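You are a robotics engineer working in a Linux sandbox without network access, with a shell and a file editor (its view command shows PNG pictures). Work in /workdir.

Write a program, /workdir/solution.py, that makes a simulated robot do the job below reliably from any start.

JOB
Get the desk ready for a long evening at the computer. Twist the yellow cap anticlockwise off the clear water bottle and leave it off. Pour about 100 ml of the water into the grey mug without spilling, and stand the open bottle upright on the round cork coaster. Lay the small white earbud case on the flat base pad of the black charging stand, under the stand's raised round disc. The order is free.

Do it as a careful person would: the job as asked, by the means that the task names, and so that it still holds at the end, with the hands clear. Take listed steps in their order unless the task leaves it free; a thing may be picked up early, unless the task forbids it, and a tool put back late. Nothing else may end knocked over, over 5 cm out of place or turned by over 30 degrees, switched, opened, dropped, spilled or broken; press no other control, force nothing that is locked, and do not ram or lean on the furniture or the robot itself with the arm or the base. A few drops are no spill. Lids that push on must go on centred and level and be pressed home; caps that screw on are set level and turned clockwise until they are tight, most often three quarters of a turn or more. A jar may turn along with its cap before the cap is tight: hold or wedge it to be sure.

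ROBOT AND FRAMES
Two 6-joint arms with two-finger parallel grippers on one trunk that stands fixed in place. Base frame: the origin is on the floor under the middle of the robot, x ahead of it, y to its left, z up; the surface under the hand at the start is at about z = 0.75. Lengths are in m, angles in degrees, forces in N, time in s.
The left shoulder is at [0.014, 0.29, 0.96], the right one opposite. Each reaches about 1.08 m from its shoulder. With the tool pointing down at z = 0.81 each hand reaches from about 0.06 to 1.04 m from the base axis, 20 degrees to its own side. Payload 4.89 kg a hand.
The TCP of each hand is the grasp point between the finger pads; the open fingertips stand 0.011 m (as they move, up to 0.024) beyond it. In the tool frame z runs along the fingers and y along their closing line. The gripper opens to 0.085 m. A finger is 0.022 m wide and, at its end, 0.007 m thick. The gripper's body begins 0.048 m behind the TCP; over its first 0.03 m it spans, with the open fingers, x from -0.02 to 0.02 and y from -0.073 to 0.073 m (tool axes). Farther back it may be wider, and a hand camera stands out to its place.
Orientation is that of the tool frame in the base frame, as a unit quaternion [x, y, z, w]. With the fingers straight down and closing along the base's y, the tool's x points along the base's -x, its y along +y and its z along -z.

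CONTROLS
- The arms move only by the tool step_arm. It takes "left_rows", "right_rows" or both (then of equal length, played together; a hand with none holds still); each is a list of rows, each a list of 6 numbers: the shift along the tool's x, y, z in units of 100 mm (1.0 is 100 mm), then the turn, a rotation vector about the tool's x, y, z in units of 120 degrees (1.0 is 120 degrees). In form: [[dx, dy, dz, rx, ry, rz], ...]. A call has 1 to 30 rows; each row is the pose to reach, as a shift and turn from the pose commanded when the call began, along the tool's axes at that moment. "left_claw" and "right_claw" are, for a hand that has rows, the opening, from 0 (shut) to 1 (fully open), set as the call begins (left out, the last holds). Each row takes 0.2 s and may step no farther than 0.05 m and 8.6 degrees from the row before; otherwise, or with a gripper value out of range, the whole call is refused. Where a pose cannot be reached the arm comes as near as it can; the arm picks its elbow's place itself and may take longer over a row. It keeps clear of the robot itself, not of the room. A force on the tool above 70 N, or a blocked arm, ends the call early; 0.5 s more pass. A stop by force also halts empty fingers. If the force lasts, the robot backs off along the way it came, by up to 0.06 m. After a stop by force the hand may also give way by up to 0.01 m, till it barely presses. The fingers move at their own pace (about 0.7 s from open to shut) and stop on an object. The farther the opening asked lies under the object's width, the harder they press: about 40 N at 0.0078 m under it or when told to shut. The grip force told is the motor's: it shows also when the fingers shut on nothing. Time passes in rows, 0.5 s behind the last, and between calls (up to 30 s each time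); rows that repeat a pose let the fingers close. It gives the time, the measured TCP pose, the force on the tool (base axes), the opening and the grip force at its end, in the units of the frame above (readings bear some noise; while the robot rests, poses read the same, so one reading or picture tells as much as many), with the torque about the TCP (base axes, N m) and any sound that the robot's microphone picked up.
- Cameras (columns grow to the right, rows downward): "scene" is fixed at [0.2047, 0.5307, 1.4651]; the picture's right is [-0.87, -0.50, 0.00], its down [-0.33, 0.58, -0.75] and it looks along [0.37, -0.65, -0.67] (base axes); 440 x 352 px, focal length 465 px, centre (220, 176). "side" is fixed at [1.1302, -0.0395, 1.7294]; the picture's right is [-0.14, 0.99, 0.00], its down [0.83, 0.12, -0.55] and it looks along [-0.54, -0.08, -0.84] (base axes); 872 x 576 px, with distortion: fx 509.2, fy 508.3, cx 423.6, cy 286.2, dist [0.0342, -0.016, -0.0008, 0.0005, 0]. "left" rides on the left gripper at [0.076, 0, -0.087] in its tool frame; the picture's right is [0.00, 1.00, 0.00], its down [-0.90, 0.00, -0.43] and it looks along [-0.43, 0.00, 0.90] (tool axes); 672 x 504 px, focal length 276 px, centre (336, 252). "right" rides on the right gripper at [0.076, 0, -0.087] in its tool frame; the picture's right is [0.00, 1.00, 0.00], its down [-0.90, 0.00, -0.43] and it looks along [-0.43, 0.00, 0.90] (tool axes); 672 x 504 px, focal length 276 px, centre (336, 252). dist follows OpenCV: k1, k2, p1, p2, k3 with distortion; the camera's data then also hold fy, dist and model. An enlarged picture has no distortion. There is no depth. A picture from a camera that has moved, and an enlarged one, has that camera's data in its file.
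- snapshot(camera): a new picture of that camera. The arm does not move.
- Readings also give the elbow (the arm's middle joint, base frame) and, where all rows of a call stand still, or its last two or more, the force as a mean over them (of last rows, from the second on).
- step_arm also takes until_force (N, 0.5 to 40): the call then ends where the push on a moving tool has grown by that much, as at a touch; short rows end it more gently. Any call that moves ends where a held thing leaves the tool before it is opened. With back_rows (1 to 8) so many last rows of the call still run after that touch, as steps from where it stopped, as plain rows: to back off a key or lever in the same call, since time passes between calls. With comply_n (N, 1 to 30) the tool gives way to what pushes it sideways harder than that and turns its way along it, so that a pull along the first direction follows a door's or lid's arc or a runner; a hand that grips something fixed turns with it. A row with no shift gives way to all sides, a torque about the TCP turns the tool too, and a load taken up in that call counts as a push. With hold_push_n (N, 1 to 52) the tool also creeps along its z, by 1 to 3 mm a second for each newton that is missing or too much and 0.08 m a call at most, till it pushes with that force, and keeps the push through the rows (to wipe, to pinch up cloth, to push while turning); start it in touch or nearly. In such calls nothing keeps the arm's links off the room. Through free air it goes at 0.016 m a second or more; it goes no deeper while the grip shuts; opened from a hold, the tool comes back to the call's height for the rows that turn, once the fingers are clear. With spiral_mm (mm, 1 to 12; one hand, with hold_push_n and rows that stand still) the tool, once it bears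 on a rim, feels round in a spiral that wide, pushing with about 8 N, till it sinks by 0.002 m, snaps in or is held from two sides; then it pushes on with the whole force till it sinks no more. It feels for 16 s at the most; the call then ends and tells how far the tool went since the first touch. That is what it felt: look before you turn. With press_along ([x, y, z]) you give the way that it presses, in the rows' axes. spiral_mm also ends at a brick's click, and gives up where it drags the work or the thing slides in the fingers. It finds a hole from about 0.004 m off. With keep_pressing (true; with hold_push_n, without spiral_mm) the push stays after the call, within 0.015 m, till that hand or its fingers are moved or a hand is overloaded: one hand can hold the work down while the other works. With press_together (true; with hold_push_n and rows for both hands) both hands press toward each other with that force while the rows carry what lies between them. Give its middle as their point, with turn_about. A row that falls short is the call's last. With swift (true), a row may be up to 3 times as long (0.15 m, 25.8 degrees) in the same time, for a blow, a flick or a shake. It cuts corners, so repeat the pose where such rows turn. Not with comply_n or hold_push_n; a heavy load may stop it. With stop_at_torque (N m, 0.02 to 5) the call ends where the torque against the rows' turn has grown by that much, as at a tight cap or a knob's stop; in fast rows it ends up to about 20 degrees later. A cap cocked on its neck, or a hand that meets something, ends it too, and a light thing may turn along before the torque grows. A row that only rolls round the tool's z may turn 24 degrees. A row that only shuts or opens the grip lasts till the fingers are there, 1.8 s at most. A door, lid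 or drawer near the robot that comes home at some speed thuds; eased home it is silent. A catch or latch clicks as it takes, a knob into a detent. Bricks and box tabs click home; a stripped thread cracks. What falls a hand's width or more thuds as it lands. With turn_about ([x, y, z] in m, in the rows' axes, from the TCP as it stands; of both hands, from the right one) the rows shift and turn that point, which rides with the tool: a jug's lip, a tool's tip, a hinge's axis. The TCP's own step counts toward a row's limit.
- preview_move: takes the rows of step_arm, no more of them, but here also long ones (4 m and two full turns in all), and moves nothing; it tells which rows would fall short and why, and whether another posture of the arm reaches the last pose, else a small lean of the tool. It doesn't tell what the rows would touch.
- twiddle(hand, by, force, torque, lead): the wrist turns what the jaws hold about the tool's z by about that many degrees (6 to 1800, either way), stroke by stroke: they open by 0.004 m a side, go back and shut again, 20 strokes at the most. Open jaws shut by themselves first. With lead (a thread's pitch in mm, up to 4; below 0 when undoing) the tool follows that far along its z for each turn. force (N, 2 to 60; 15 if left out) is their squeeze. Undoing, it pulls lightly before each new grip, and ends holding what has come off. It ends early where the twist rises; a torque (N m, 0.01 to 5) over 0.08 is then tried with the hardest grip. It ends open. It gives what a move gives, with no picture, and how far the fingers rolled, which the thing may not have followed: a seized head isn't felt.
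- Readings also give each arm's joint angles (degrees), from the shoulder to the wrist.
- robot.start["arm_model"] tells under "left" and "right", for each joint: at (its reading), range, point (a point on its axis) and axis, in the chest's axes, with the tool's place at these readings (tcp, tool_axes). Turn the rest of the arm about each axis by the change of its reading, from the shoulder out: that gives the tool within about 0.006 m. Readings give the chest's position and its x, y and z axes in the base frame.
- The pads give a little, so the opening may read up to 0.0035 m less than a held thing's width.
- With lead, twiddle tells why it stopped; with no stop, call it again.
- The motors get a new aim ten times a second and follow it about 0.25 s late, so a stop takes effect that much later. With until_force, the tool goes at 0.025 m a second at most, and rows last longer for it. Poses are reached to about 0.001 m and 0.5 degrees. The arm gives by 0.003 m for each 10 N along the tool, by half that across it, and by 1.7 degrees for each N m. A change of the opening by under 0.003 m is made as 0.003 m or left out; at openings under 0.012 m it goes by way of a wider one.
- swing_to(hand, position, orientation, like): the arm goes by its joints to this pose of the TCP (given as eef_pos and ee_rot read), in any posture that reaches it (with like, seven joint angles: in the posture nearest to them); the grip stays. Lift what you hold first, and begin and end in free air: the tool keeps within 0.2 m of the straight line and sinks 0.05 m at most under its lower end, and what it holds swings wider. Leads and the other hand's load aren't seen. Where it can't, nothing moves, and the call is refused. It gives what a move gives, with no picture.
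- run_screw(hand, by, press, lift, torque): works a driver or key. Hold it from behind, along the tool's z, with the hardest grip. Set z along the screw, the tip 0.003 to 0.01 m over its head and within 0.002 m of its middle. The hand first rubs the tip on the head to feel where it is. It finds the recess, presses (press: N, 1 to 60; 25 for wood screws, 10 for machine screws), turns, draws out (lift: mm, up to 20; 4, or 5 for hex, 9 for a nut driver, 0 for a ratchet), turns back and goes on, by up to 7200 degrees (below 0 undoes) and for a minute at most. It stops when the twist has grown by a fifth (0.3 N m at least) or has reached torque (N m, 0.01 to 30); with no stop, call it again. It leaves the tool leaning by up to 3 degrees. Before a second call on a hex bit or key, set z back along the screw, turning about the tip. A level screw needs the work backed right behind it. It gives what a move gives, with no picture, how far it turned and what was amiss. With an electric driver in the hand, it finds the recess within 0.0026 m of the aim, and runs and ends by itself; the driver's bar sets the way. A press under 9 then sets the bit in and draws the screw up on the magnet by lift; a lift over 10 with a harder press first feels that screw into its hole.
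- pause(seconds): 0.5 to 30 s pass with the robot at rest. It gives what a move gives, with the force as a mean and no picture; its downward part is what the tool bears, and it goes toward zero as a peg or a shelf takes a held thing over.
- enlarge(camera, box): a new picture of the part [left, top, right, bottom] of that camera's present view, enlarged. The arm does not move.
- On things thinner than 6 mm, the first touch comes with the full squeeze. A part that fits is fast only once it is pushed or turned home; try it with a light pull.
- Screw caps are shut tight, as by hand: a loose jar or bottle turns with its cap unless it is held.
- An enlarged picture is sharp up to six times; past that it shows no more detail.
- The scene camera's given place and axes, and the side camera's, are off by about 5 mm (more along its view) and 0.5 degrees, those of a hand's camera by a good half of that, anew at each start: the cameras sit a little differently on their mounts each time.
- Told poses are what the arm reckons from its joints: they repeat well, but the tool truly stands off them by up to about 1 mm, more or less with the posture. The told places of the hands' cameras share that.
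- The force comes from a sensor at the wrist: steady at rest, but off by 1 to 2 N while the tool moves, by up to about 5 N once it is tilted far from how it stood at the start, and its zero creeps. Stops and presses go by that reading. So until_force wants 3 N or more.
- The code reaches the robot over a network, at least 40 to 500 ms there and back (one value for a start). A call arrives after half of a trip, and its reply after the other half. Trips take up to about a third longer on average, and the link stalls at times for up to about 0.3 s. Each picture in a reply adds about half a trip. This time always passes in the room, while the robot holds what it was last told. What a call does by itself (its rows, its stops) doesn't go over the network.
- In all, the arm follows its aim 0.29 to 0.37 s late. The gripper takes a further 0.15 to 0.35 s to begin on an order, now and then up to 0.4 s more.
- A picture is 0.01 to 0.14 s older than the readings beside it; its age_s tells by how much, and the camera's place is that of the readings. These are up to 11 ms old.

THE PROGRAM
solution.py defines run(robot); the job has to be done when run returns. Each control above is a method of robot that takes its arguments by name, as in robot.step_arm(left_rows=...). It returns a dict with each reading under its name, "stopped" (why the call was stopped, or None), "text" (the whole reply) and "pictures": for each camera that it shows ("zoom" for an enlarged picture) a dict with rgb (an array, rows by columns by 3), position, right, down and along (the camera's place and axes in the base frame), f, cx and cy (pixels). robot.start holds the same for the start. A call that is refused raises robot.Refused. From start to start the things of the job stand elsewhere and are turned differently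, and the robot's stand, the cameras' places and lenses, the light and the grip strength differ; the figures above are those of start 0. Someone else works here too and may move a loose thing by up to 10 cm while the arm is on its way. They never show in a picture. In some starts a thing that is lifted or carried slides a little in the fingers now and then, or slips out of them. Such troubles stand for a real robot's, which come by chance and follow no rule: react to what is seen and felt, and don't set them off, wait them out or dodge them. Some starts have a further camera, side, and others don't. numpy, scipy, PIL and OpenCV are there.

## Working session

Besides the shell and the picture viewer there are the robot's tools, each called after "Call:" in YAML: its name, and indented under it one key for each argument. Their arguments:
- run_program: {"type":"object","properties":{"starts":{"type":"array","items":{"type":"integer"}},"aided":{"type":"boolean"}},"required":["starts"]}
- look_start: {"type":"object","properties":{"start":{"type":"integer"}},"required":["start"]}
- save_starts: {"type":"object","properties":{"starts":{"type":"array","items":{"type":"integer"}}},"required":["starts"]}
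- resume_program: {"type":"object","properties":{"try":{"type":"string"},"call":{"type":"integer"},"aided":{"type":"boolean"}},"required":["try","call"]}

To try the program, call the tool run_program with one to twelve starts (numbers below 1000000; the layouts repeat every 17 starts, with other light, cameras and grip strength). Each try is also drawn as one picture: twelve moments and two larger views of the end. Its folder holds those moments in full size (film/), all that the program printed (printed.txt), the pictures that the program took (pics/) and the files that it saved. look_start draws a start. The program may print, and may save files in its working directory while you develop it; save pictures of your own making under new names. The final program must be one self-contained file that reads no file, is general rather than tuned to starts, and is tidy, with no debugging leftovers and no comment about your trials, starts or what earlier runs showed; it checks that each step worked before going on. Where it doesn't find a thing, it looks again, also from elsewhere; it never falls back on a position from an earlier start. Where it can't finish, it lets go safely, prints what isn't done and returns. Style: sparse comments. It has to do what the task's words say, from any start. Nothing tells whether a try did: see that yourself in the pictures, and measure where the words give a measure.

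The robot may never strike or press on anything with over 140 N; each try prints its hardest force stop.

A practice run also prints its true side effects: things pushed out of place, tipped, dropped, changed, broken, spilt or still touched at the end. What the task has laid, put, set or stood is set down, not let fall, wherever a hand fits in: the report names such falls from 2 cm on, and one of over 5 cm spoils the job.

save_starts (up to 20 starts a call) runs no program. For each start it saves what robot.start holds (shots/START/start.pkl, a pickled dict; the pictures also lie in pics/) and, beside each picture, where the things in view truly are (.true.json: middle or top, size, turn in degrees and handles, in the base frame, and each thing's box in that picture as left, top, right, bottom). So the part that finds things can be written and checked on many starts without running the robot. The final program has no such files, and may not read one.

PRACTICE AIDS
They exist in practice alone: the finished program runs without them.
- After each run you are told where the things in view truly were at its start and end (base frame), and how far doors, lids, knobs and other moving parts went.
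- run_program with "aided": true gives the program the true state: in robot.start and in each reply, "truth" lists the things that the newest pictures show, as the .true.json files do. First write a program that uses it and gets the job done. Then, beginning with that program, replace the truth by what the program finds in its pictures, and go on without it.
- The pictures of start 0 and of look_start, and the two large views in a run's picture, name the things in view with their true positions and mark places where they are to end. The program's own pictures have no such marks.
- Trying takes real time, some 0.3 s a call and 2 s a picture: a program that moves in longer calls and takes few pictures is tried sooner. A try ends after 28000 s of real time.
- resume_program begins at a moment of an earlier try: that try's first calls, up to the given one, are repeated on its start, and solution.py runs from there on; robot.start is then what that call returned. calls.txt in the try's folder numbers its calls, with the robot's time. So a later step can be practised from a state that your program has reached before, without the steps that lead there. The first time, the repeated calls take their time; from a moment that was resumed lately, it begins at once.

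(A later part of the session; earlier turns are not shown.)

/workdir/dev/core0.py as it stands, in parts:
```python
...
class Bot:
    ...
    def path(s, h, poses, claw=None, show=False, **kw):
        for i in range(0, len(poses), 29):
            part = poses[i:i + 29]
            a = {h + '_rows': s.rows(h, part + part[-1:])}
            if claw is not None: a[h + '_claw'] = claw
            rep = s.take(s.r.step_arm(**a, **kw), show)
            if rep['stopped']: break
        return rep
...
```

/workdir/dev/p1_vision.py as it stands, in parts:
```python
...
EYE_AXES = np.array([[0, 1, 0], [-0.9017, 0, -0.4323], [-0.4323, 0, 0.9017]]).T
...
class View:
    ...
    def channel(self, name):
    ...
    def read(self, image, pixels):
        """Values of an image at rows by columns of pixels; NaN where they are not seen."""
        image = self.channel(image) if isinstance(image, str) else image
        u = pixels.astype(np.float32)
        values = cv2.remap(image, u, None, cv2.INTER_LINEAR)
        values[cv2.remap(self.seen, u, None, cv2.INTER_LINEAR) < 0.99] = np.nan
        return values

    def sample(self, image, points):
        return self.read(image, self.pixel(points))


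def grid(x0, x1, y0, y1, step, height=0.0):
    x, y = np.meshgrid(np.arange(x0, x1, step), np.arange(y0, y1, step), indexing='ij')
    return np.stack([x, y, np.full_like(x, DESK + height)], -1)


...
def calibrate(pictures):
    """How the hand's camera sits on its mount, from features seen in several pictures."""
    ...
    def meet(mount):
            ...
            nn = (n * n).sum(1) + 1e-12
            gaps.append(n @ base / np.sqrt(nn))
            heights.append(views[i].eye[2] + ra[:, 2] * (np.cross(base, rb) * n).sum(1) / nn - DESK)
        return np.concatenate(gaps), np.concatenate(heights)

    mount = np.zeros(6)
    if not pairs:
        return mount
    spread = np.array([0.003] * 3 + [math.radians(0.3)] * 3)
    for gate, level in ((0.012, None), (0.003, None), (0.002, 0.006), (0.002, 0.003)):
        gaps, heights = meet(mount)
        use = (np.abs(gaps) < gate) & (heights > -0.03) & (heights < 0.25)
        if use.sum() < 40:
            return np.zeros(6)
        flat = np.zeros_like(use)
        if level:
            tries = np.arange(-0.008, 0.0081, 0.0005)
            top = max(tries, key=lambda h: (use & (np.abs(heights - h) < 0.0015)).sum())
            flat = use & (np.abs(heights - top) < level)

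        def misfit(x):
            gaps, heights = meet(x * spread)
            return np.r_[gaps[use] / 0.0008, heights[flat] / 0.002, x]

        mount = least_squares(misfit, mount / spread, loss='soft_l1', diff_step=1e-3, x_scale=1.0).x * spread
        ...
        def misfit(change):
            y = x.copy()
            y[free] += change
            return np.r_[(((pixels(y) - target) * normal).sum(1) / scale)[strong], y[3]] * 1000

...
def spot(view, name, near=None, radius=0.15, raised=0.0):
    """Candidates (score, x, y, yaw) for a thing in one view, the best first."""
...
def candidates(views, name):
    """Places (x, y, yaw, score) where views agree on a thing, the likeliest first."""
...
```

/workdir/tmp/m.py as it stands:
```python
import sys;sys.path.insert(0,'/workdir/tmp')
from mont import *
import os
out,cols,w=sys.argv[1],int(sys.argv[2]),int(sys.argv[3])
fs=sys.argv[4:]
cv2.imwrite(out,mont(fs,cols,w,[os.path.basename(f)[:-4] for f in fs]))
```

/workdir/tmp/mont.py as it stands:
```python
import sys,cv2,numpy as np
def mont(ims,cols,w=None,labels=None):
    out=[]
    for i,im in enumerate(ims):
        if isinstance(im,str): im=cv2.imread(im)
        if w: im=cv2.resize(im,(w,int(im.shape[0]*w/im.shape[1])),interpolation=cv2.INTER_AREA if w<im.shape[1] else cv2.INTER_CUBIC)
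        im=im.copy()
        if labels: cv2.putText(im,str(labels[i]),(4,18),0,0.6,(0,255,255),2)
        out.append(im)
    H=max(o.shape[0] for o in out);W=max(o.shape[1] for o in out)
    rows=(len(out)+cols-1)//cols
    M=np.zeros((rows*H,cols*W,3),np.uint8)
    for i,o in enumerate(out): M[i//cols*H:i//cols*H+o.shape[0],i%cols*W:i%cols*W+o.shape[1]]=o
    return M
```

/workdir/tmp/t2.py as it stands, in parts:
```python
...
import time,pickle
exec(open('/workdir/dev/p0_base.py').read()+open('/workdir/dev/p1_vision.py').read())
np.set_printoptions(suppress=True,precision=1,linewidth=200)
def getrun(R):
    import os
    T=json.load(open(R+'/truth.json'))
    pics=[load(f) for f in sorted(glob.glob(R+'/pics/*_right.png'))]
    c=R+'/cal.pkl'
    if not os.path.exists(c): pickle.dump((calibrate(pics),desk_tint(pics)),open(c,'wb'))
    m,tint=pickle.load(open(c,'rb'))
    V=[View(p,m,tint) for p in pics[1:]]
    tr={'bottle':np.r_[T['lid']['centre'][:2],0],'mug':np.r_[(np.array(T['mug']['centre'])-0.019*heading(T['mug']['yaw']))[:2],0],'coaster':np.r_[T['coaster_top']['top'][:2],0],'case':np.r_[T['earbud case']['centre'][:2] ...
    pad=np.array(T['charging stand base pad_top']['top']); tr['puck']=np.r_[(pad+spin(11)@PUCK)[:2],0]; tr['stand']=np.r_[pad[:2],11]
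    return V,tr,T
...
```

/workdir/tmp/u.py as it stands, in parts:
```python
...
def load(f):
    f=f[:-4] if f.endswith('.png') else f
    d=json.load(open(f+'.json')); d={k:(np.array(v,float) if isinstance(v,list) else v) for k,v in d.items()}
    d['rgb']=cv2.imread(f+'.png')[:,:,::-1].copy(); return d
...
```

View /workdir/tmp/a.png

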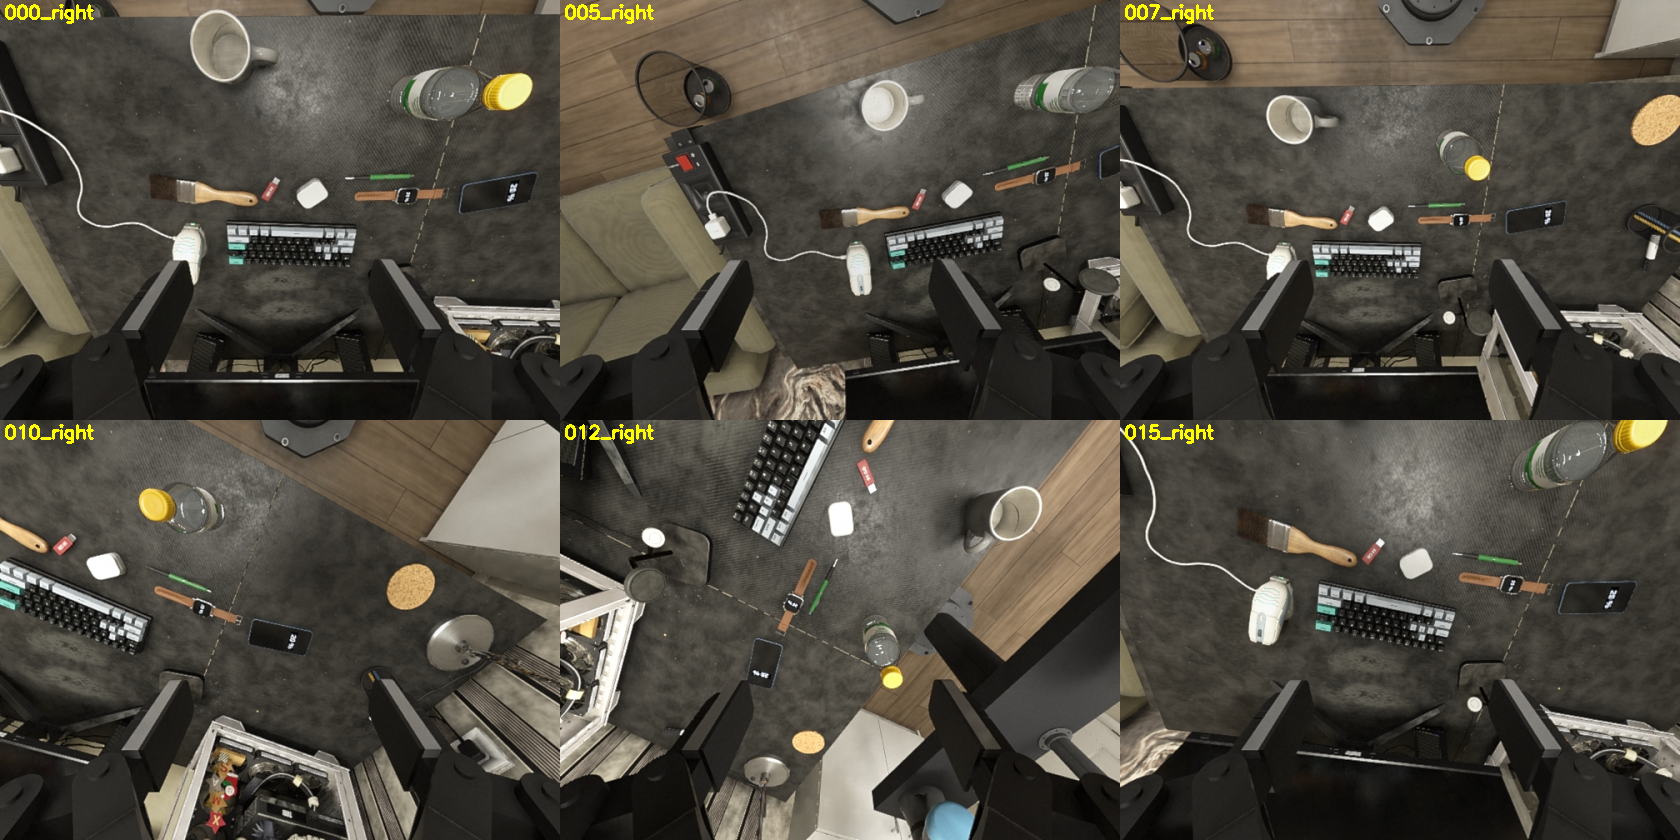

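```bash
cd /workdir; python3 - <<'E'
import pickle,sys,numpy as np
from scipy.spatial.transform import Rotation as Rot
np.set_printoptions(precision=4,suppress=True,linewidth=200)
for n in list(range(0,34,3))+[1000]:
    s=pickle.load(open(f'shots/{n}/start.pkl','rb')); p=s['pictures']['right']; R=Rot.from_quat(s['right_ee_rot']).as_matrix()
    print(n,R.T@(p['position']-s['right_eef_pos']),R.T@p['along'],p['f'])
sys.path.insert(0,'tmp')
from t2 import *
for k in (43,44,36):
    V,tr,T=getrun(f'/workdir/runs/009_start{k}')
    n='puck' if k==43 else 'bottle'
    np.set_printoptions(precision=3)
    print(tr[n],candidates(V,n)[:2],pickle.load(open(f'/workdir/runs/009_start{k}/cal.pkl','rb')))
    for v in V: print('  ',v.eye,np.array(spot(v,n))[:1])
E
python3 tmp/m.py tmp/a.png 3 560 runs/009_start43/pics/01*_right.png runs/009_start{34,44,50}/pics/007_right.png
```

```text
0 [ 0.0761  0.0007 -0.0873] [-0.4323  0.001   0.9017] 275.8
3 [ 0.0755  0.0006 -0.0881] [-0.4301 -0.0003  0.9028] 275.8
6 [ 0.0771 -0.0015 -0.0879] [-0.4296  0.0004  0.903 ] 275.8
9 [ 0.0752  0.0007 -0.088 ] [-0.4301  0.0028  0.9028] 275.8
12 [ 0.0774  0.0012 -0.0877] [-0.4311 -0.0004  0.9024] 275.8
15 [ 0.0776  0.0002 -0.0879] [-0.4308 -0.002   0.9024] 275.8
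18 [ 0.0753 -0.0014 -0.0876] [-0.4312  0.0015  0.9022] 275.8
21 [ 0.0765  0.0007 -0.0875] [-0.4324 -0.0008  0.9016] 275.8
24 [ 0.0776 -0.0007 -0.0877] [-0.4283 -0.0003  0.9037] 275.8
27 [ 0.0762 -0.0011 -0.088 ] [-0.4305  0.0009  0.9026] 275.8
30 [ 0.0778  0.     -0.0877] [-0.4314 -0.0016  0.9021] 275.8
33 [ 0.0769  0.0014 -0.0878] [-0.431  -0.0004  0.9024] 275.8
1000 [ 0.0776  0.0009 -0.0877] [-0.4302  0.0007  0.9028] 275.8
[ 0.968 -0.112  0.   ] [array([ 0.984, -0.11 ,  0.   ,  3.811]), array([1.078, 0.342, 0.   , 1.245])] (array([-0.   ,  0.005, -0.017,  0.001, -0.002, -0.006]), array([1.06 , 1.013, 0.925], dtype=float32))
   [ 0.443 -0.401  1.306] [[ 0.806  0.766 -0.354  0.   ]]
   [ 0.44  -0.141  1.305] [[1.181 0.786 0.37  0.   ]]
   [0.487 0.094 1.276] [[ 1.253  0.986 -0.122  0.   ]]
   [ 0.721 -0.19   1.284] [[ 1.273  0.978 -0.11   0.   ]]
   [ 0.642 -0.236  1.255] [[ 1.285  0.984 -0.106  0.   ]]
[0.62  0.202 0.   ] [array([0.614, 0.184, 0.   , 2.719])] (array([ 0.002,  0.002,  0.004,  0.002, -0.002, -0.001]), array([1.065, 1.009, 0.924], dtype=float32))
   [ 0.45  -0.4    1.285] []
   [ 0.446 -0.139  1.285] [[0.843 0.61  0.184 0.   ]]
   [0.492 0.1   1.255] [[1.    0.614 0.196 0.   ]]
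   [ 0.714 -0.186  1.265] [[0.875 0.624 0.182 0.   ]]
   [ 0.647 -0.231  1.235] []
[0.52 0.12 0.  ] [array([0.523, 0.104, 0.   , 1.198]), array([0.524, 0.118, 0.   , 0.937])] (array([0.002, 0.   , 0.002, 0.   , 0.004, 0.   ]), array([1.027, 1.022, 0.948], dtype=float32))
   [ 0.447 -0.397  1.285] []
   [ 0.445 -0.137  1.287] [[0.464 0.516 0.104 0.   ]]
   [0.491 0.101 1.255] [[0.937 0.524 0.118 0.   ]]
   [ 0.717 -0.185  1.266] [[0.734 0.53  0.104 0.   ]]
   [ 0.646 -0.23   1.235] []
```

View /workdir/tmp/a.png

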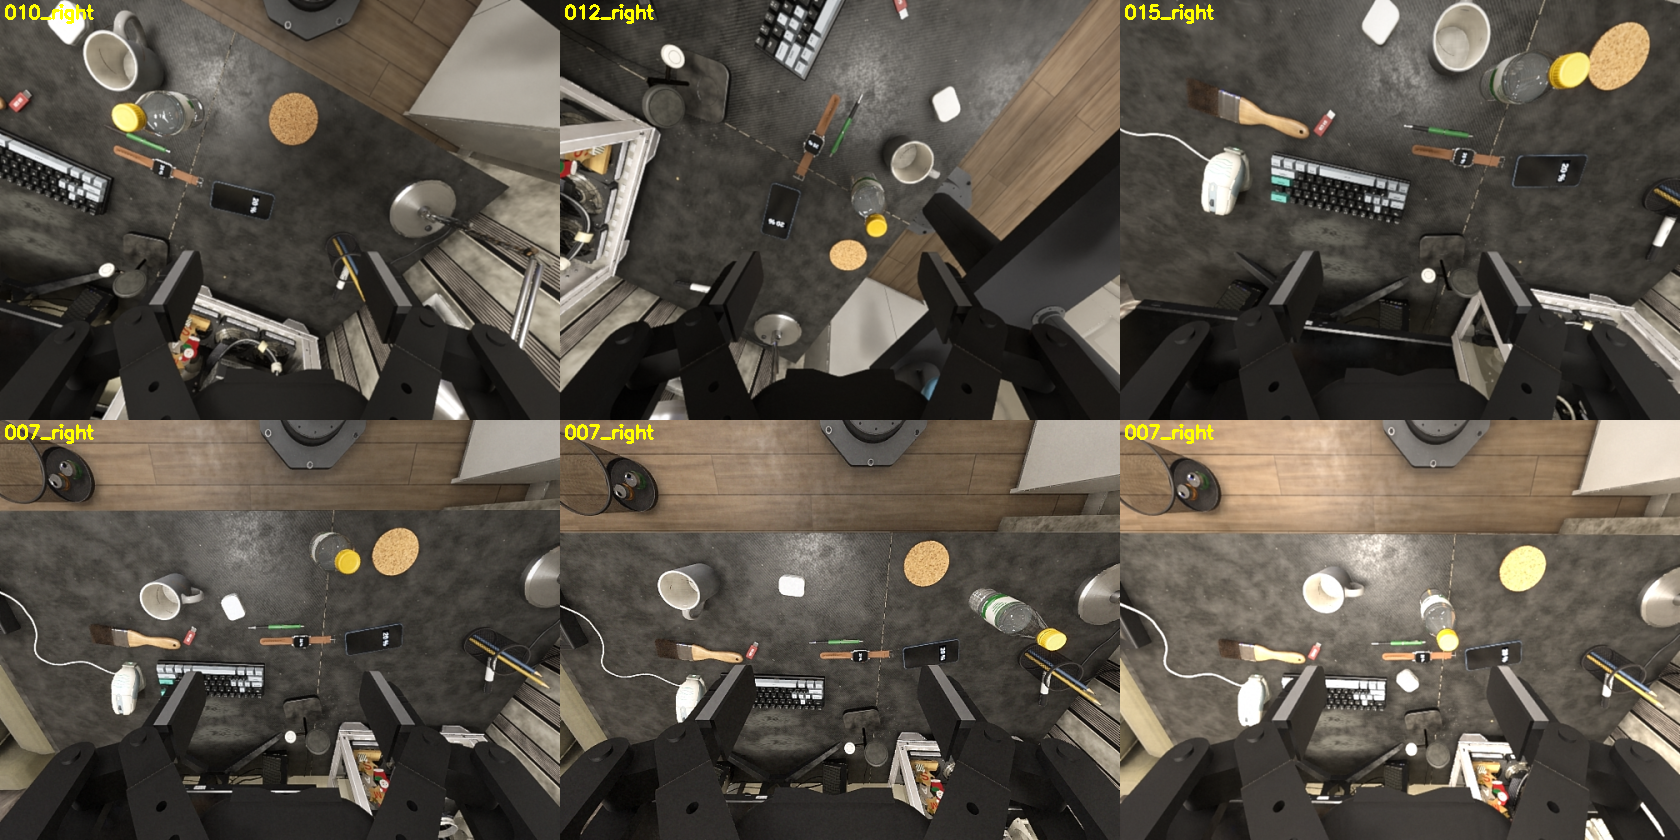

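```bash
cd /workdir; cat > tmp/t3.py <<'E'
import sys; sys.path.insert(0,'/workdir/tmp')
from u import load, mont, glob, json
src=open('/workdir/dev/p0_base.py').read()+open('/workdir/dev/p1_vision.py').read()
src=src.replace("        def misfit(x):\n            gaps, heights = meet(x * spread)","        print('   ',mount[:3]*1000,np.degrees(mount[3:])*10,use.sum(),flat.sum(),level and top*1000,np.percentile(heights[use],[10,25,50,75])*1000,np.median(np.abs(gaps[use]))*1000)\n        def misfit(x):\n            gaps, heights = meet(x * spread)")
exec(src)
np.set_printoptions(suppress=True,precision=1,linewidth=200)
for k in sys.argv[1:]:
    R=f'/workdir/runs/009_start{k}'
    pics=[load(f) for f in sorted(glob.glob(R+'/pics/*_right.png'))]
    m=calibrate(pics); print(k,m[:3]*1000,np.degrees(m[3:])*10)
E
python3 tmp/t3.py 43 45 44; python3 - <<'E'
import pickle,glob,numpy as np
np.set_printoptions(suppress=True,precision=1,linewidth=200)
for f in sorted(glob.glob('/workdir/runs/009*/cal.pkl')):
    m,t=pickle.load(open(f,'rb')); print(f[-10:-8],m[:3]*1000,np.degrees(m[3:]).round(2).tolist())
E
```

```text
    [0. 0. 0.] [0. 0. 0.] 2129 0 None [-6.9 -4.1  2.5 20.3] 1.9633079077121152
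    [ -0.1  10.7 -30. ] [ 0.6 -1.3 -3.3] 2014 0 None [28.3 30.  32.1 43. ] 0.4082584733682213
    [ -0.2  10.2 -29. ] [ 0.6 -1.2 -3.4] 1925 2 3.0000000000000098 [27.2 28.9 30.9 41.3] 0.38397486845599754
    [ -0.3   8.4 -25.4] [ 0.6 -1.2 -3.4] 1924 4 8.000000000000014 [23.2 24.8 26.8 37.3] 0.38886022767950323
43 [ -0.3   4.5 -17.4] [ 0.6 -1.2 -3.4]
    [0. 0. 0.] [0. 0. 0.] 2277 0 None [ 8.4 12.5 16.4 31.1] 1.722248010953304
    [-0.3  0.6  1.2] [-1.2 -1.6  3.7] 2154 0 None [10.  12.3 15.  28.3] 0.4725057885943132
    [-0.2  0.8  0.9] [-1.2 -1.6  3.7] 2050 778 8.000000000000014 [10.5 12.6 15.3 28.6] 0.4431386522965557
    [-0.2 -4.4 11.6] [-1.3 -1.6  3.6] 2047 946 1.5000000000000082 [-1.5  0.8  3.4 16.7] 0.44556246861217674
45 [-0.2 -4.9 13. ] [-1.2 -1.6  3.6]
    [0. 0. 0.] [0. 0. 0.] 1291 0 None [-1.8  2.   5.9 14.7] 0.803886285958264
    [2.  1.  4.7] [ 1.1 -0.9 -0.8] 1194 0 None [-4.4 -1.8  1.   8.9] 0.5400175998482476
    [2.  1.2 4.4] [ 1.1 -0.9 -0.8] 1116 679 -0.4999999999999935 [-3.9 -1.4  1.4  8.9] 0.5019299284704565
    [2.3 1.5 4.1] [ 1.4 -1.2 -0.8] 1116 502 6.938893903907228e-15 [-3.5 -1.   1.7  9. ] 0.4984336097909545
44 [2.3 1.6 4.1] [ 1.4 -1.2 -0.7]
34 [-1.9 -3.1 -2.2] [0.1, 0.18, -0.08]
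35 [-1.   2.7 -2.9] [-0.12, 0.17, 0.14]
36 [2.1 0.2 2.2] [0.01, 0.21, 0.02]
37 [-2.   0.9  0.4] [0.0, 0.13, 0.45]
39 [-0.8 -0.5  3.7] [0.02, 0.19, -0.11]
41 [ 1.9 -1.  -1.7] [0.33, -0.16, -0.1]
43 [ -0.3   4.5 -17.4] [0.06, -0.12, -0.34]
44 [2.3 1.6 4.1] [0.14, -0.12, -0.07]
45 [-0.2 -4.9 13. ] [-0.12, -0.16, 0.36]
46 [-0.5 -1.3  3.2] [0.07, -0.06, -0.13]
49 [-0.3  1.3  4.8] [0.21, 0.27, 0.05]
50 [-3.4  1.   1.8] [0.29, -0.07, -0.12]
```

```bash
cd /workdir; python3 - <<'E'
s=open('/workdir/dev/p1_vision.py').read()
s=s.replace("tries = np.arange(-0.008, 0.0081, 0.0005)","tries = np.arange(-0.022, 0.022, 0.0005)")
s=s.replace("""            return np.r_[gaps[use] / 0.0008, heights[flat] / 0.002, x]
""","""            # The camera's height shows only against the desk top; till then it is held.
            return np.r_[gaps[use] / 0.0008, heights[flat] / 0.002, x, 0 if level else 1000 * EYE_AXES[2] @ x[:3]]
""")
s=s.replace("spread = np.array([0.003] * 3 + [math.radians(0.3)] * 3)","spread = np.array([0.003, 0.003, 0.006] + [math.radians(0.3)] * 3)")
s+='''

MAP_AREA, MAP_STEP = (0.3, 1.15, -0.75, 0.7), 0.004


def on_map(image, x, y):
    i, j = (np.clip(np.round((v - low) / MAP_STEP).astype(int), 0, size - 1)
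            for v, low, size in zip((x, y), MAP_AREA[::2], image.shape))
    return image[i, j]


def bareness(view):
    """1 where a picture shows plain dark desk top, 0 elsewhere."""
    light = view.channel('light')
    smooth = cv2.GaussianBlur(light, (0, 0), 1.0)
    edges = cv2.morphologyEx(smooth, cv2.MORPH_GRADIENT, np.ones((3, 3), np.uint8))
    usual = np.nanmedian(view.sample('light', grid(0.5, 0.9, -0.4, 0.3, 0.01)))
    around = cv2.medianBlur(np.clip(light * 40, 0, 255).astype(np.uint8), 61) / 40
    rgb = cv2.GaussianBlur(view.rgb, (0, 0), 1.2)
    colour = np.ptp(rgb, axis=2) / (rgb.max(2) + 20)
    plain = (edges < 0.2) & (colour < 0.12) & (np.abs(smooth - around) < 0.4) & (np.abs(around - usual - 0.15) < 0.65)
    return cv2.morphologyEx(plain.astype(np.float32), cv2.MORPH_OPEN, np.ones((3, 3), np.uint8))
'''
open('/workdir/dev/p1_vision.py','w').write(s)
E
rm runs/009*/cal.pkl; python3 tmp/t2.py | cut -c1-190; cat > tmp/t4.py <<'E'
import sys; sys.path.insert(0,'/workdir/tmp')
from t2 import *
ims=[]
for k in (34,50,45):
    V,tr,T=getrun(f'/workdir/runs/009_start{k}')
    for v in (V[1],V[4]):
        b=bareness(v); im=np.clip(v.rgb,0,255).astype(np.uint8)[:,:,::-1].copy(); im[b<.5]=im[b<.5]*0.6+np.array([0,0,100]); ims.append(im[:400])
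cv2.imwrite('/workdir/tmp/a.png',np.vstack([np.hstack(ims[i:i+2]) for i in (0,2,4)]))
E
python3 tmp/t4.py
```

```text
34 bottle #0/1 4mm s=1.7 rival=0.0 | mug #0/9 1mm s=2.8 rival=1.0 | coaster #0/1 2mm s=3.8 rival=0.0 | case #0/6 1mm s=4.6 rival=1.8 | puck #0/10 3mm s=4.9 rival=2.4
35 bottle #0/1 7mm s=3.5 rival=0.0 | mug #0/10 2mm s=2.7 rival=0.7 | coaster #0/1 1mm s=3.9 rival=0.0 | case #0/6 1mm s=2.6 rival=1.6 | puck #0/12 3mm s=4.2 rival=1.0
36 bottle #1/2 4mm s=0.9 rival=1.2 | mug #0/8 1mm s=3.4 rival=0.8 | coaster #0/1 1mm s=2.4 rival=0.0 | case #0/6 1mm s=5.0 rival=2.5 | puck #0/12 3mm s=4.4 rival=1.3
37 bottle #0/1 12mm s=1.8 rival=0.0 | mug #0/9 2mm s=4.1 rival=0.9 | coaster #0/1 2mm s=2.9 rival=0.0 | case #0/7 4mm s=4.4 rival=1.5 | puck #0/10 0mm s=4.4 rival=2.2
39 bottle #0/1 11mm s=3.8 rival=0.0 | mug #0/7 1mm s=2.9 rival=1.0 | coaster #0/1 1mm s=2.6 rival=0.0 | case #0/5 2mm s=4.5 rival=2.3 | puck #0/11 4mm s=4.1 rival=2.3
41 bottle #0/1 14mm s=2.8 rival=0.0 | mug #0/9 4mm s=3.9 rival=0.9 | coaster #0/1 1mm s=3.6 rival=0.0 | case #0/6 3mm s=5.0 rival=1.9 | puck #0/12 2mm s=5.1 rival=1.3
43 bottle #0/1 8mm s=4.2 rival=0.0 | mug #0/10 2mm s=3.9 rival=0.8 | coaster #0/1 1mm s=4.0 rival=0.0 | case #0/7 1mm s=4.2 rival=1.8 | puck #0/11 1mm s=5.0 rival=2.4
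44 bottle #None/1 -1mm s=0.0 rival=2.7 | mug #1/11 1mm s=1.6 rival=1.8 | coaster #0/1 1mm s=4.7 rival=0.0 | case #0/6 1mm s=4.2 rival=1.9 | puck #0/12 1mm s=4.8 rival=1.2
45 bottle #0/1 4mm s=2.5 rival=0.0 | mug #0/8 0mm s=1.9 rival=0.8 | coaster #0/1 1mm s=2.3 rival=0.0 | case #0/7 2mm s=4.7 rival=1.7 | puck #0/13 6mm s=3.4 rival=1.1
46 bottle #0/1 12mm s=2.4 rival=0.0 | mug #0/9 0mm s=3.6 rival=1.0 | coaster #0/1 1mm s=2.6 rival=0.0 | case #0/5 1mm s=4.7 rival=1.9 | puck #0/13 4mm s=3.5 rival=1.2
49 bottle #0/1 6mm s=3.3 rival=0.0 | mug #0/11 1mm s=2.8 rival=0.7 | coaster #0/1 0mm s=2.7 rival=0.0 | case #0/4 4mm s=2.6 rival=2.4 | puck #0/12 1mm s=4.7 rival=1.2
50 bottle #0/2 12mm s=2.1 rival=0.3 | mug #0/11 2mm s=2.0 rival=0.8 | coaster #0/1 2mm s=2.3 rival=0.0 | case #0/6 4mm s=3.6 rival=2.8 | puck #0/14 5mm s=1.7 rival=1.3
```

View /workdir/tmp/a.png

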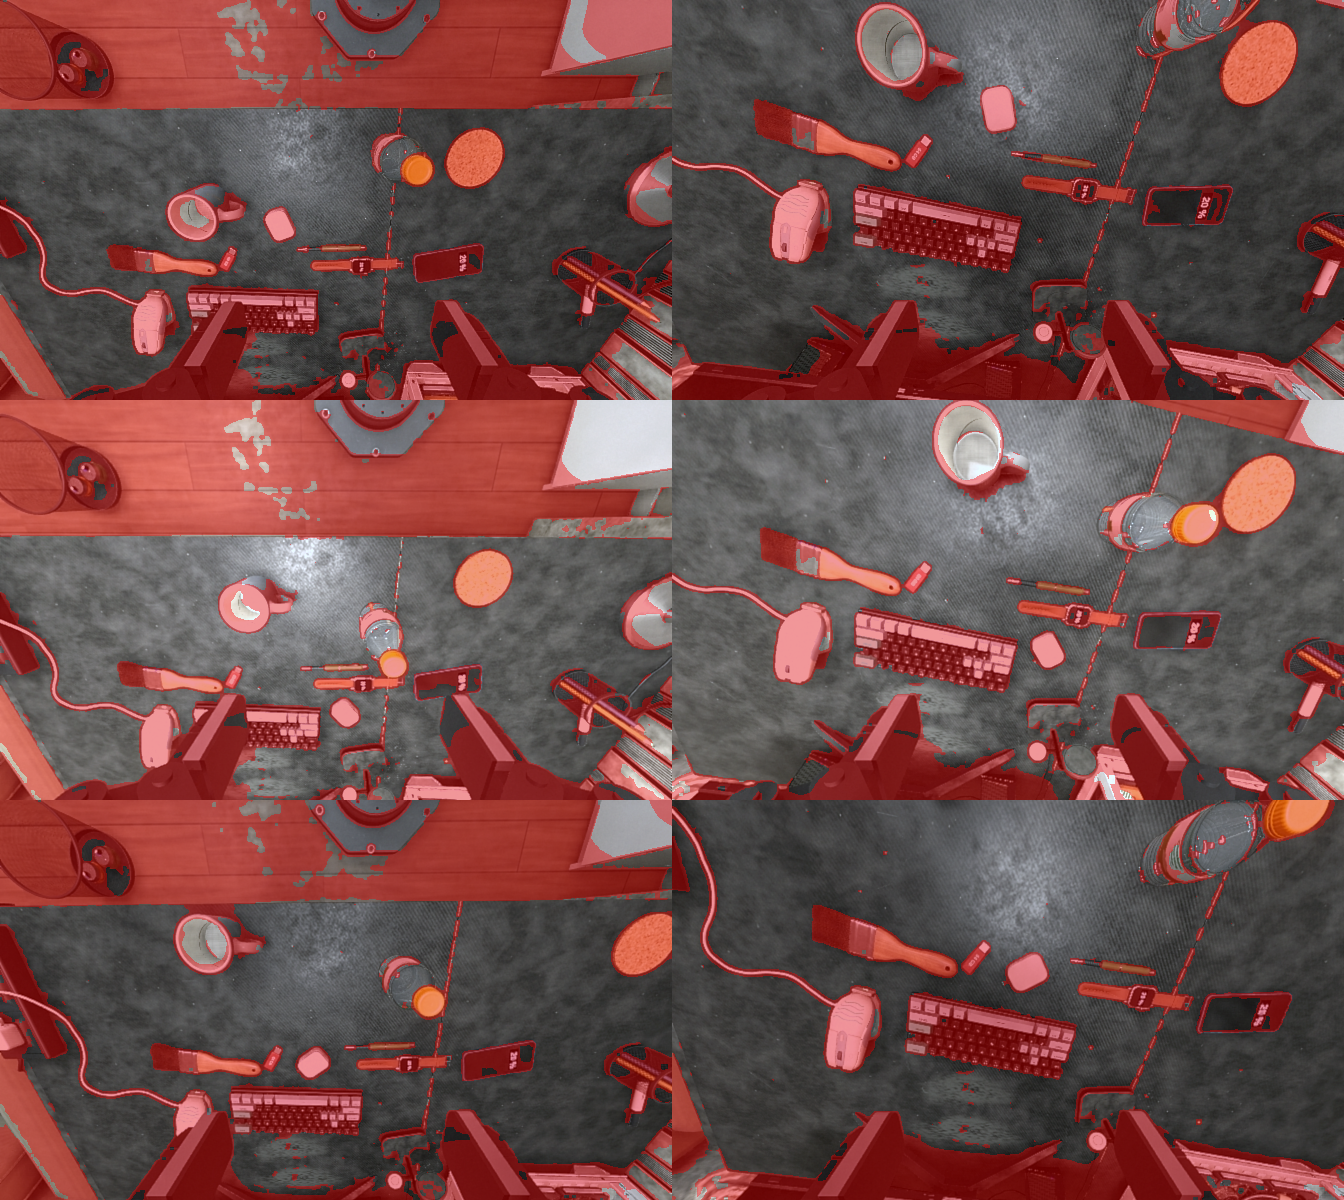

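```bash
cd /workdir; python3 - <<'E'
s=open('/workdir/dev/p1_vision.py').read()
s=s.replace("""    return cv2.morphologyEx(plain.astype(np.float32), cv2.MORPH_OPEN, np.ones((3, 3), np.uint8))
""","""    return large_parts(cv2.morphologyEx(plain.astype(np.uint8), cv2.MORPH_OPEN, np.ones((3, 3), np.uint8)), 4000)


def large_parts(mask, least):
    _, labels, stats, _ = cv2.connectedComponentsWithStats(mask.astype(np.uint8), connectivity=4)
    return ((stats[labels, cv2.CC_STAT_AREA] >= least) & (labels > 0)).astype(np.float32)


def clutter_map(views):
    \"\"\"How high things may stand on the desk, from where the views see past them, and where the desk top is.\"\"\"
    masks = [bareness(view) for view in views]
    heights = np.zeros(grid(*MAP_AREA, MAP_STEP).shape[:2])
    standing = np.ones(heights.shape, bool)
    for probe, top in zip((0.003, *CLUTTER_LEVELS), CLUTTER_LEVELS):
        bare = np.array([view.sample(mask, grid(*MAP_AREA, MAP_STEP, probe)) for view, mask in zip(views, masks)])
        standing &= (bare > 0.5).sum(0) <= 0.35 * np.isfinite(bare).sum(0)
        heights[standing] = top
    free = large_parts(cv2.morphologyEx((heights == 0).astype(np.uint8), cv2.MORPH_OPEN, np.ones((5, 5))), 1500)
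    top = np.zeros(heights.shape, np.uint8)
    if free.any():
        cv2.fillConvexPoly(top, cv2.convexHull(cv2.findNonZero(free)), 1)
    return heights * (1 - large_parts(heights > 0, 1) + large_parts(heights > 0, 12)), top > 0
""")
s=s.replace("MAP_AREA, MAP_STEP = (0.3, 1.15, -0.75, 0.7), 0.004\n","MAP_AREA, MAP_STEP = (0.3, 1.15, -0.75, 0.7), 0.004\nCLUTTER_LEVELS = (0.013, 0.022, 0.032, 0.042)\n")
open('/workdir/dev/p1_vision.py','w').write(s)
E
cat > tmp/t4.py <<'E'
import sys; sys.path.insert(0,'/workdir/tmp')
from t2 import *
ims=[]
for k in (34,50,45,37,39,43):
    V,tr,T=getrun(f'/workdir/runs/009_start{k}')
    t=time.time(); h,top=clutter_map(V); print(time.time()-t)
    im=cv2.applyColorMap((h/0.042*255).astype(np.uint8),cv2.COLORMAP_JET); im[~top]//=2
    ims.append(cv2.resize(im,None,fx=2,fy=2,interpolation=cv2.INTER_NEAREST))
cv2.imwrite('/workdir/tmp/a.png',np.vstack([np.hstack(ims[i:i+2]) for i in (0,2,4)]))
E
python3 tmp/t4.py
```

```text
0.38027048110961914
0.3546600341796875
0.3553764820098877
0.35834407806396484
0.35653185844421387
0.35541319847106934
```

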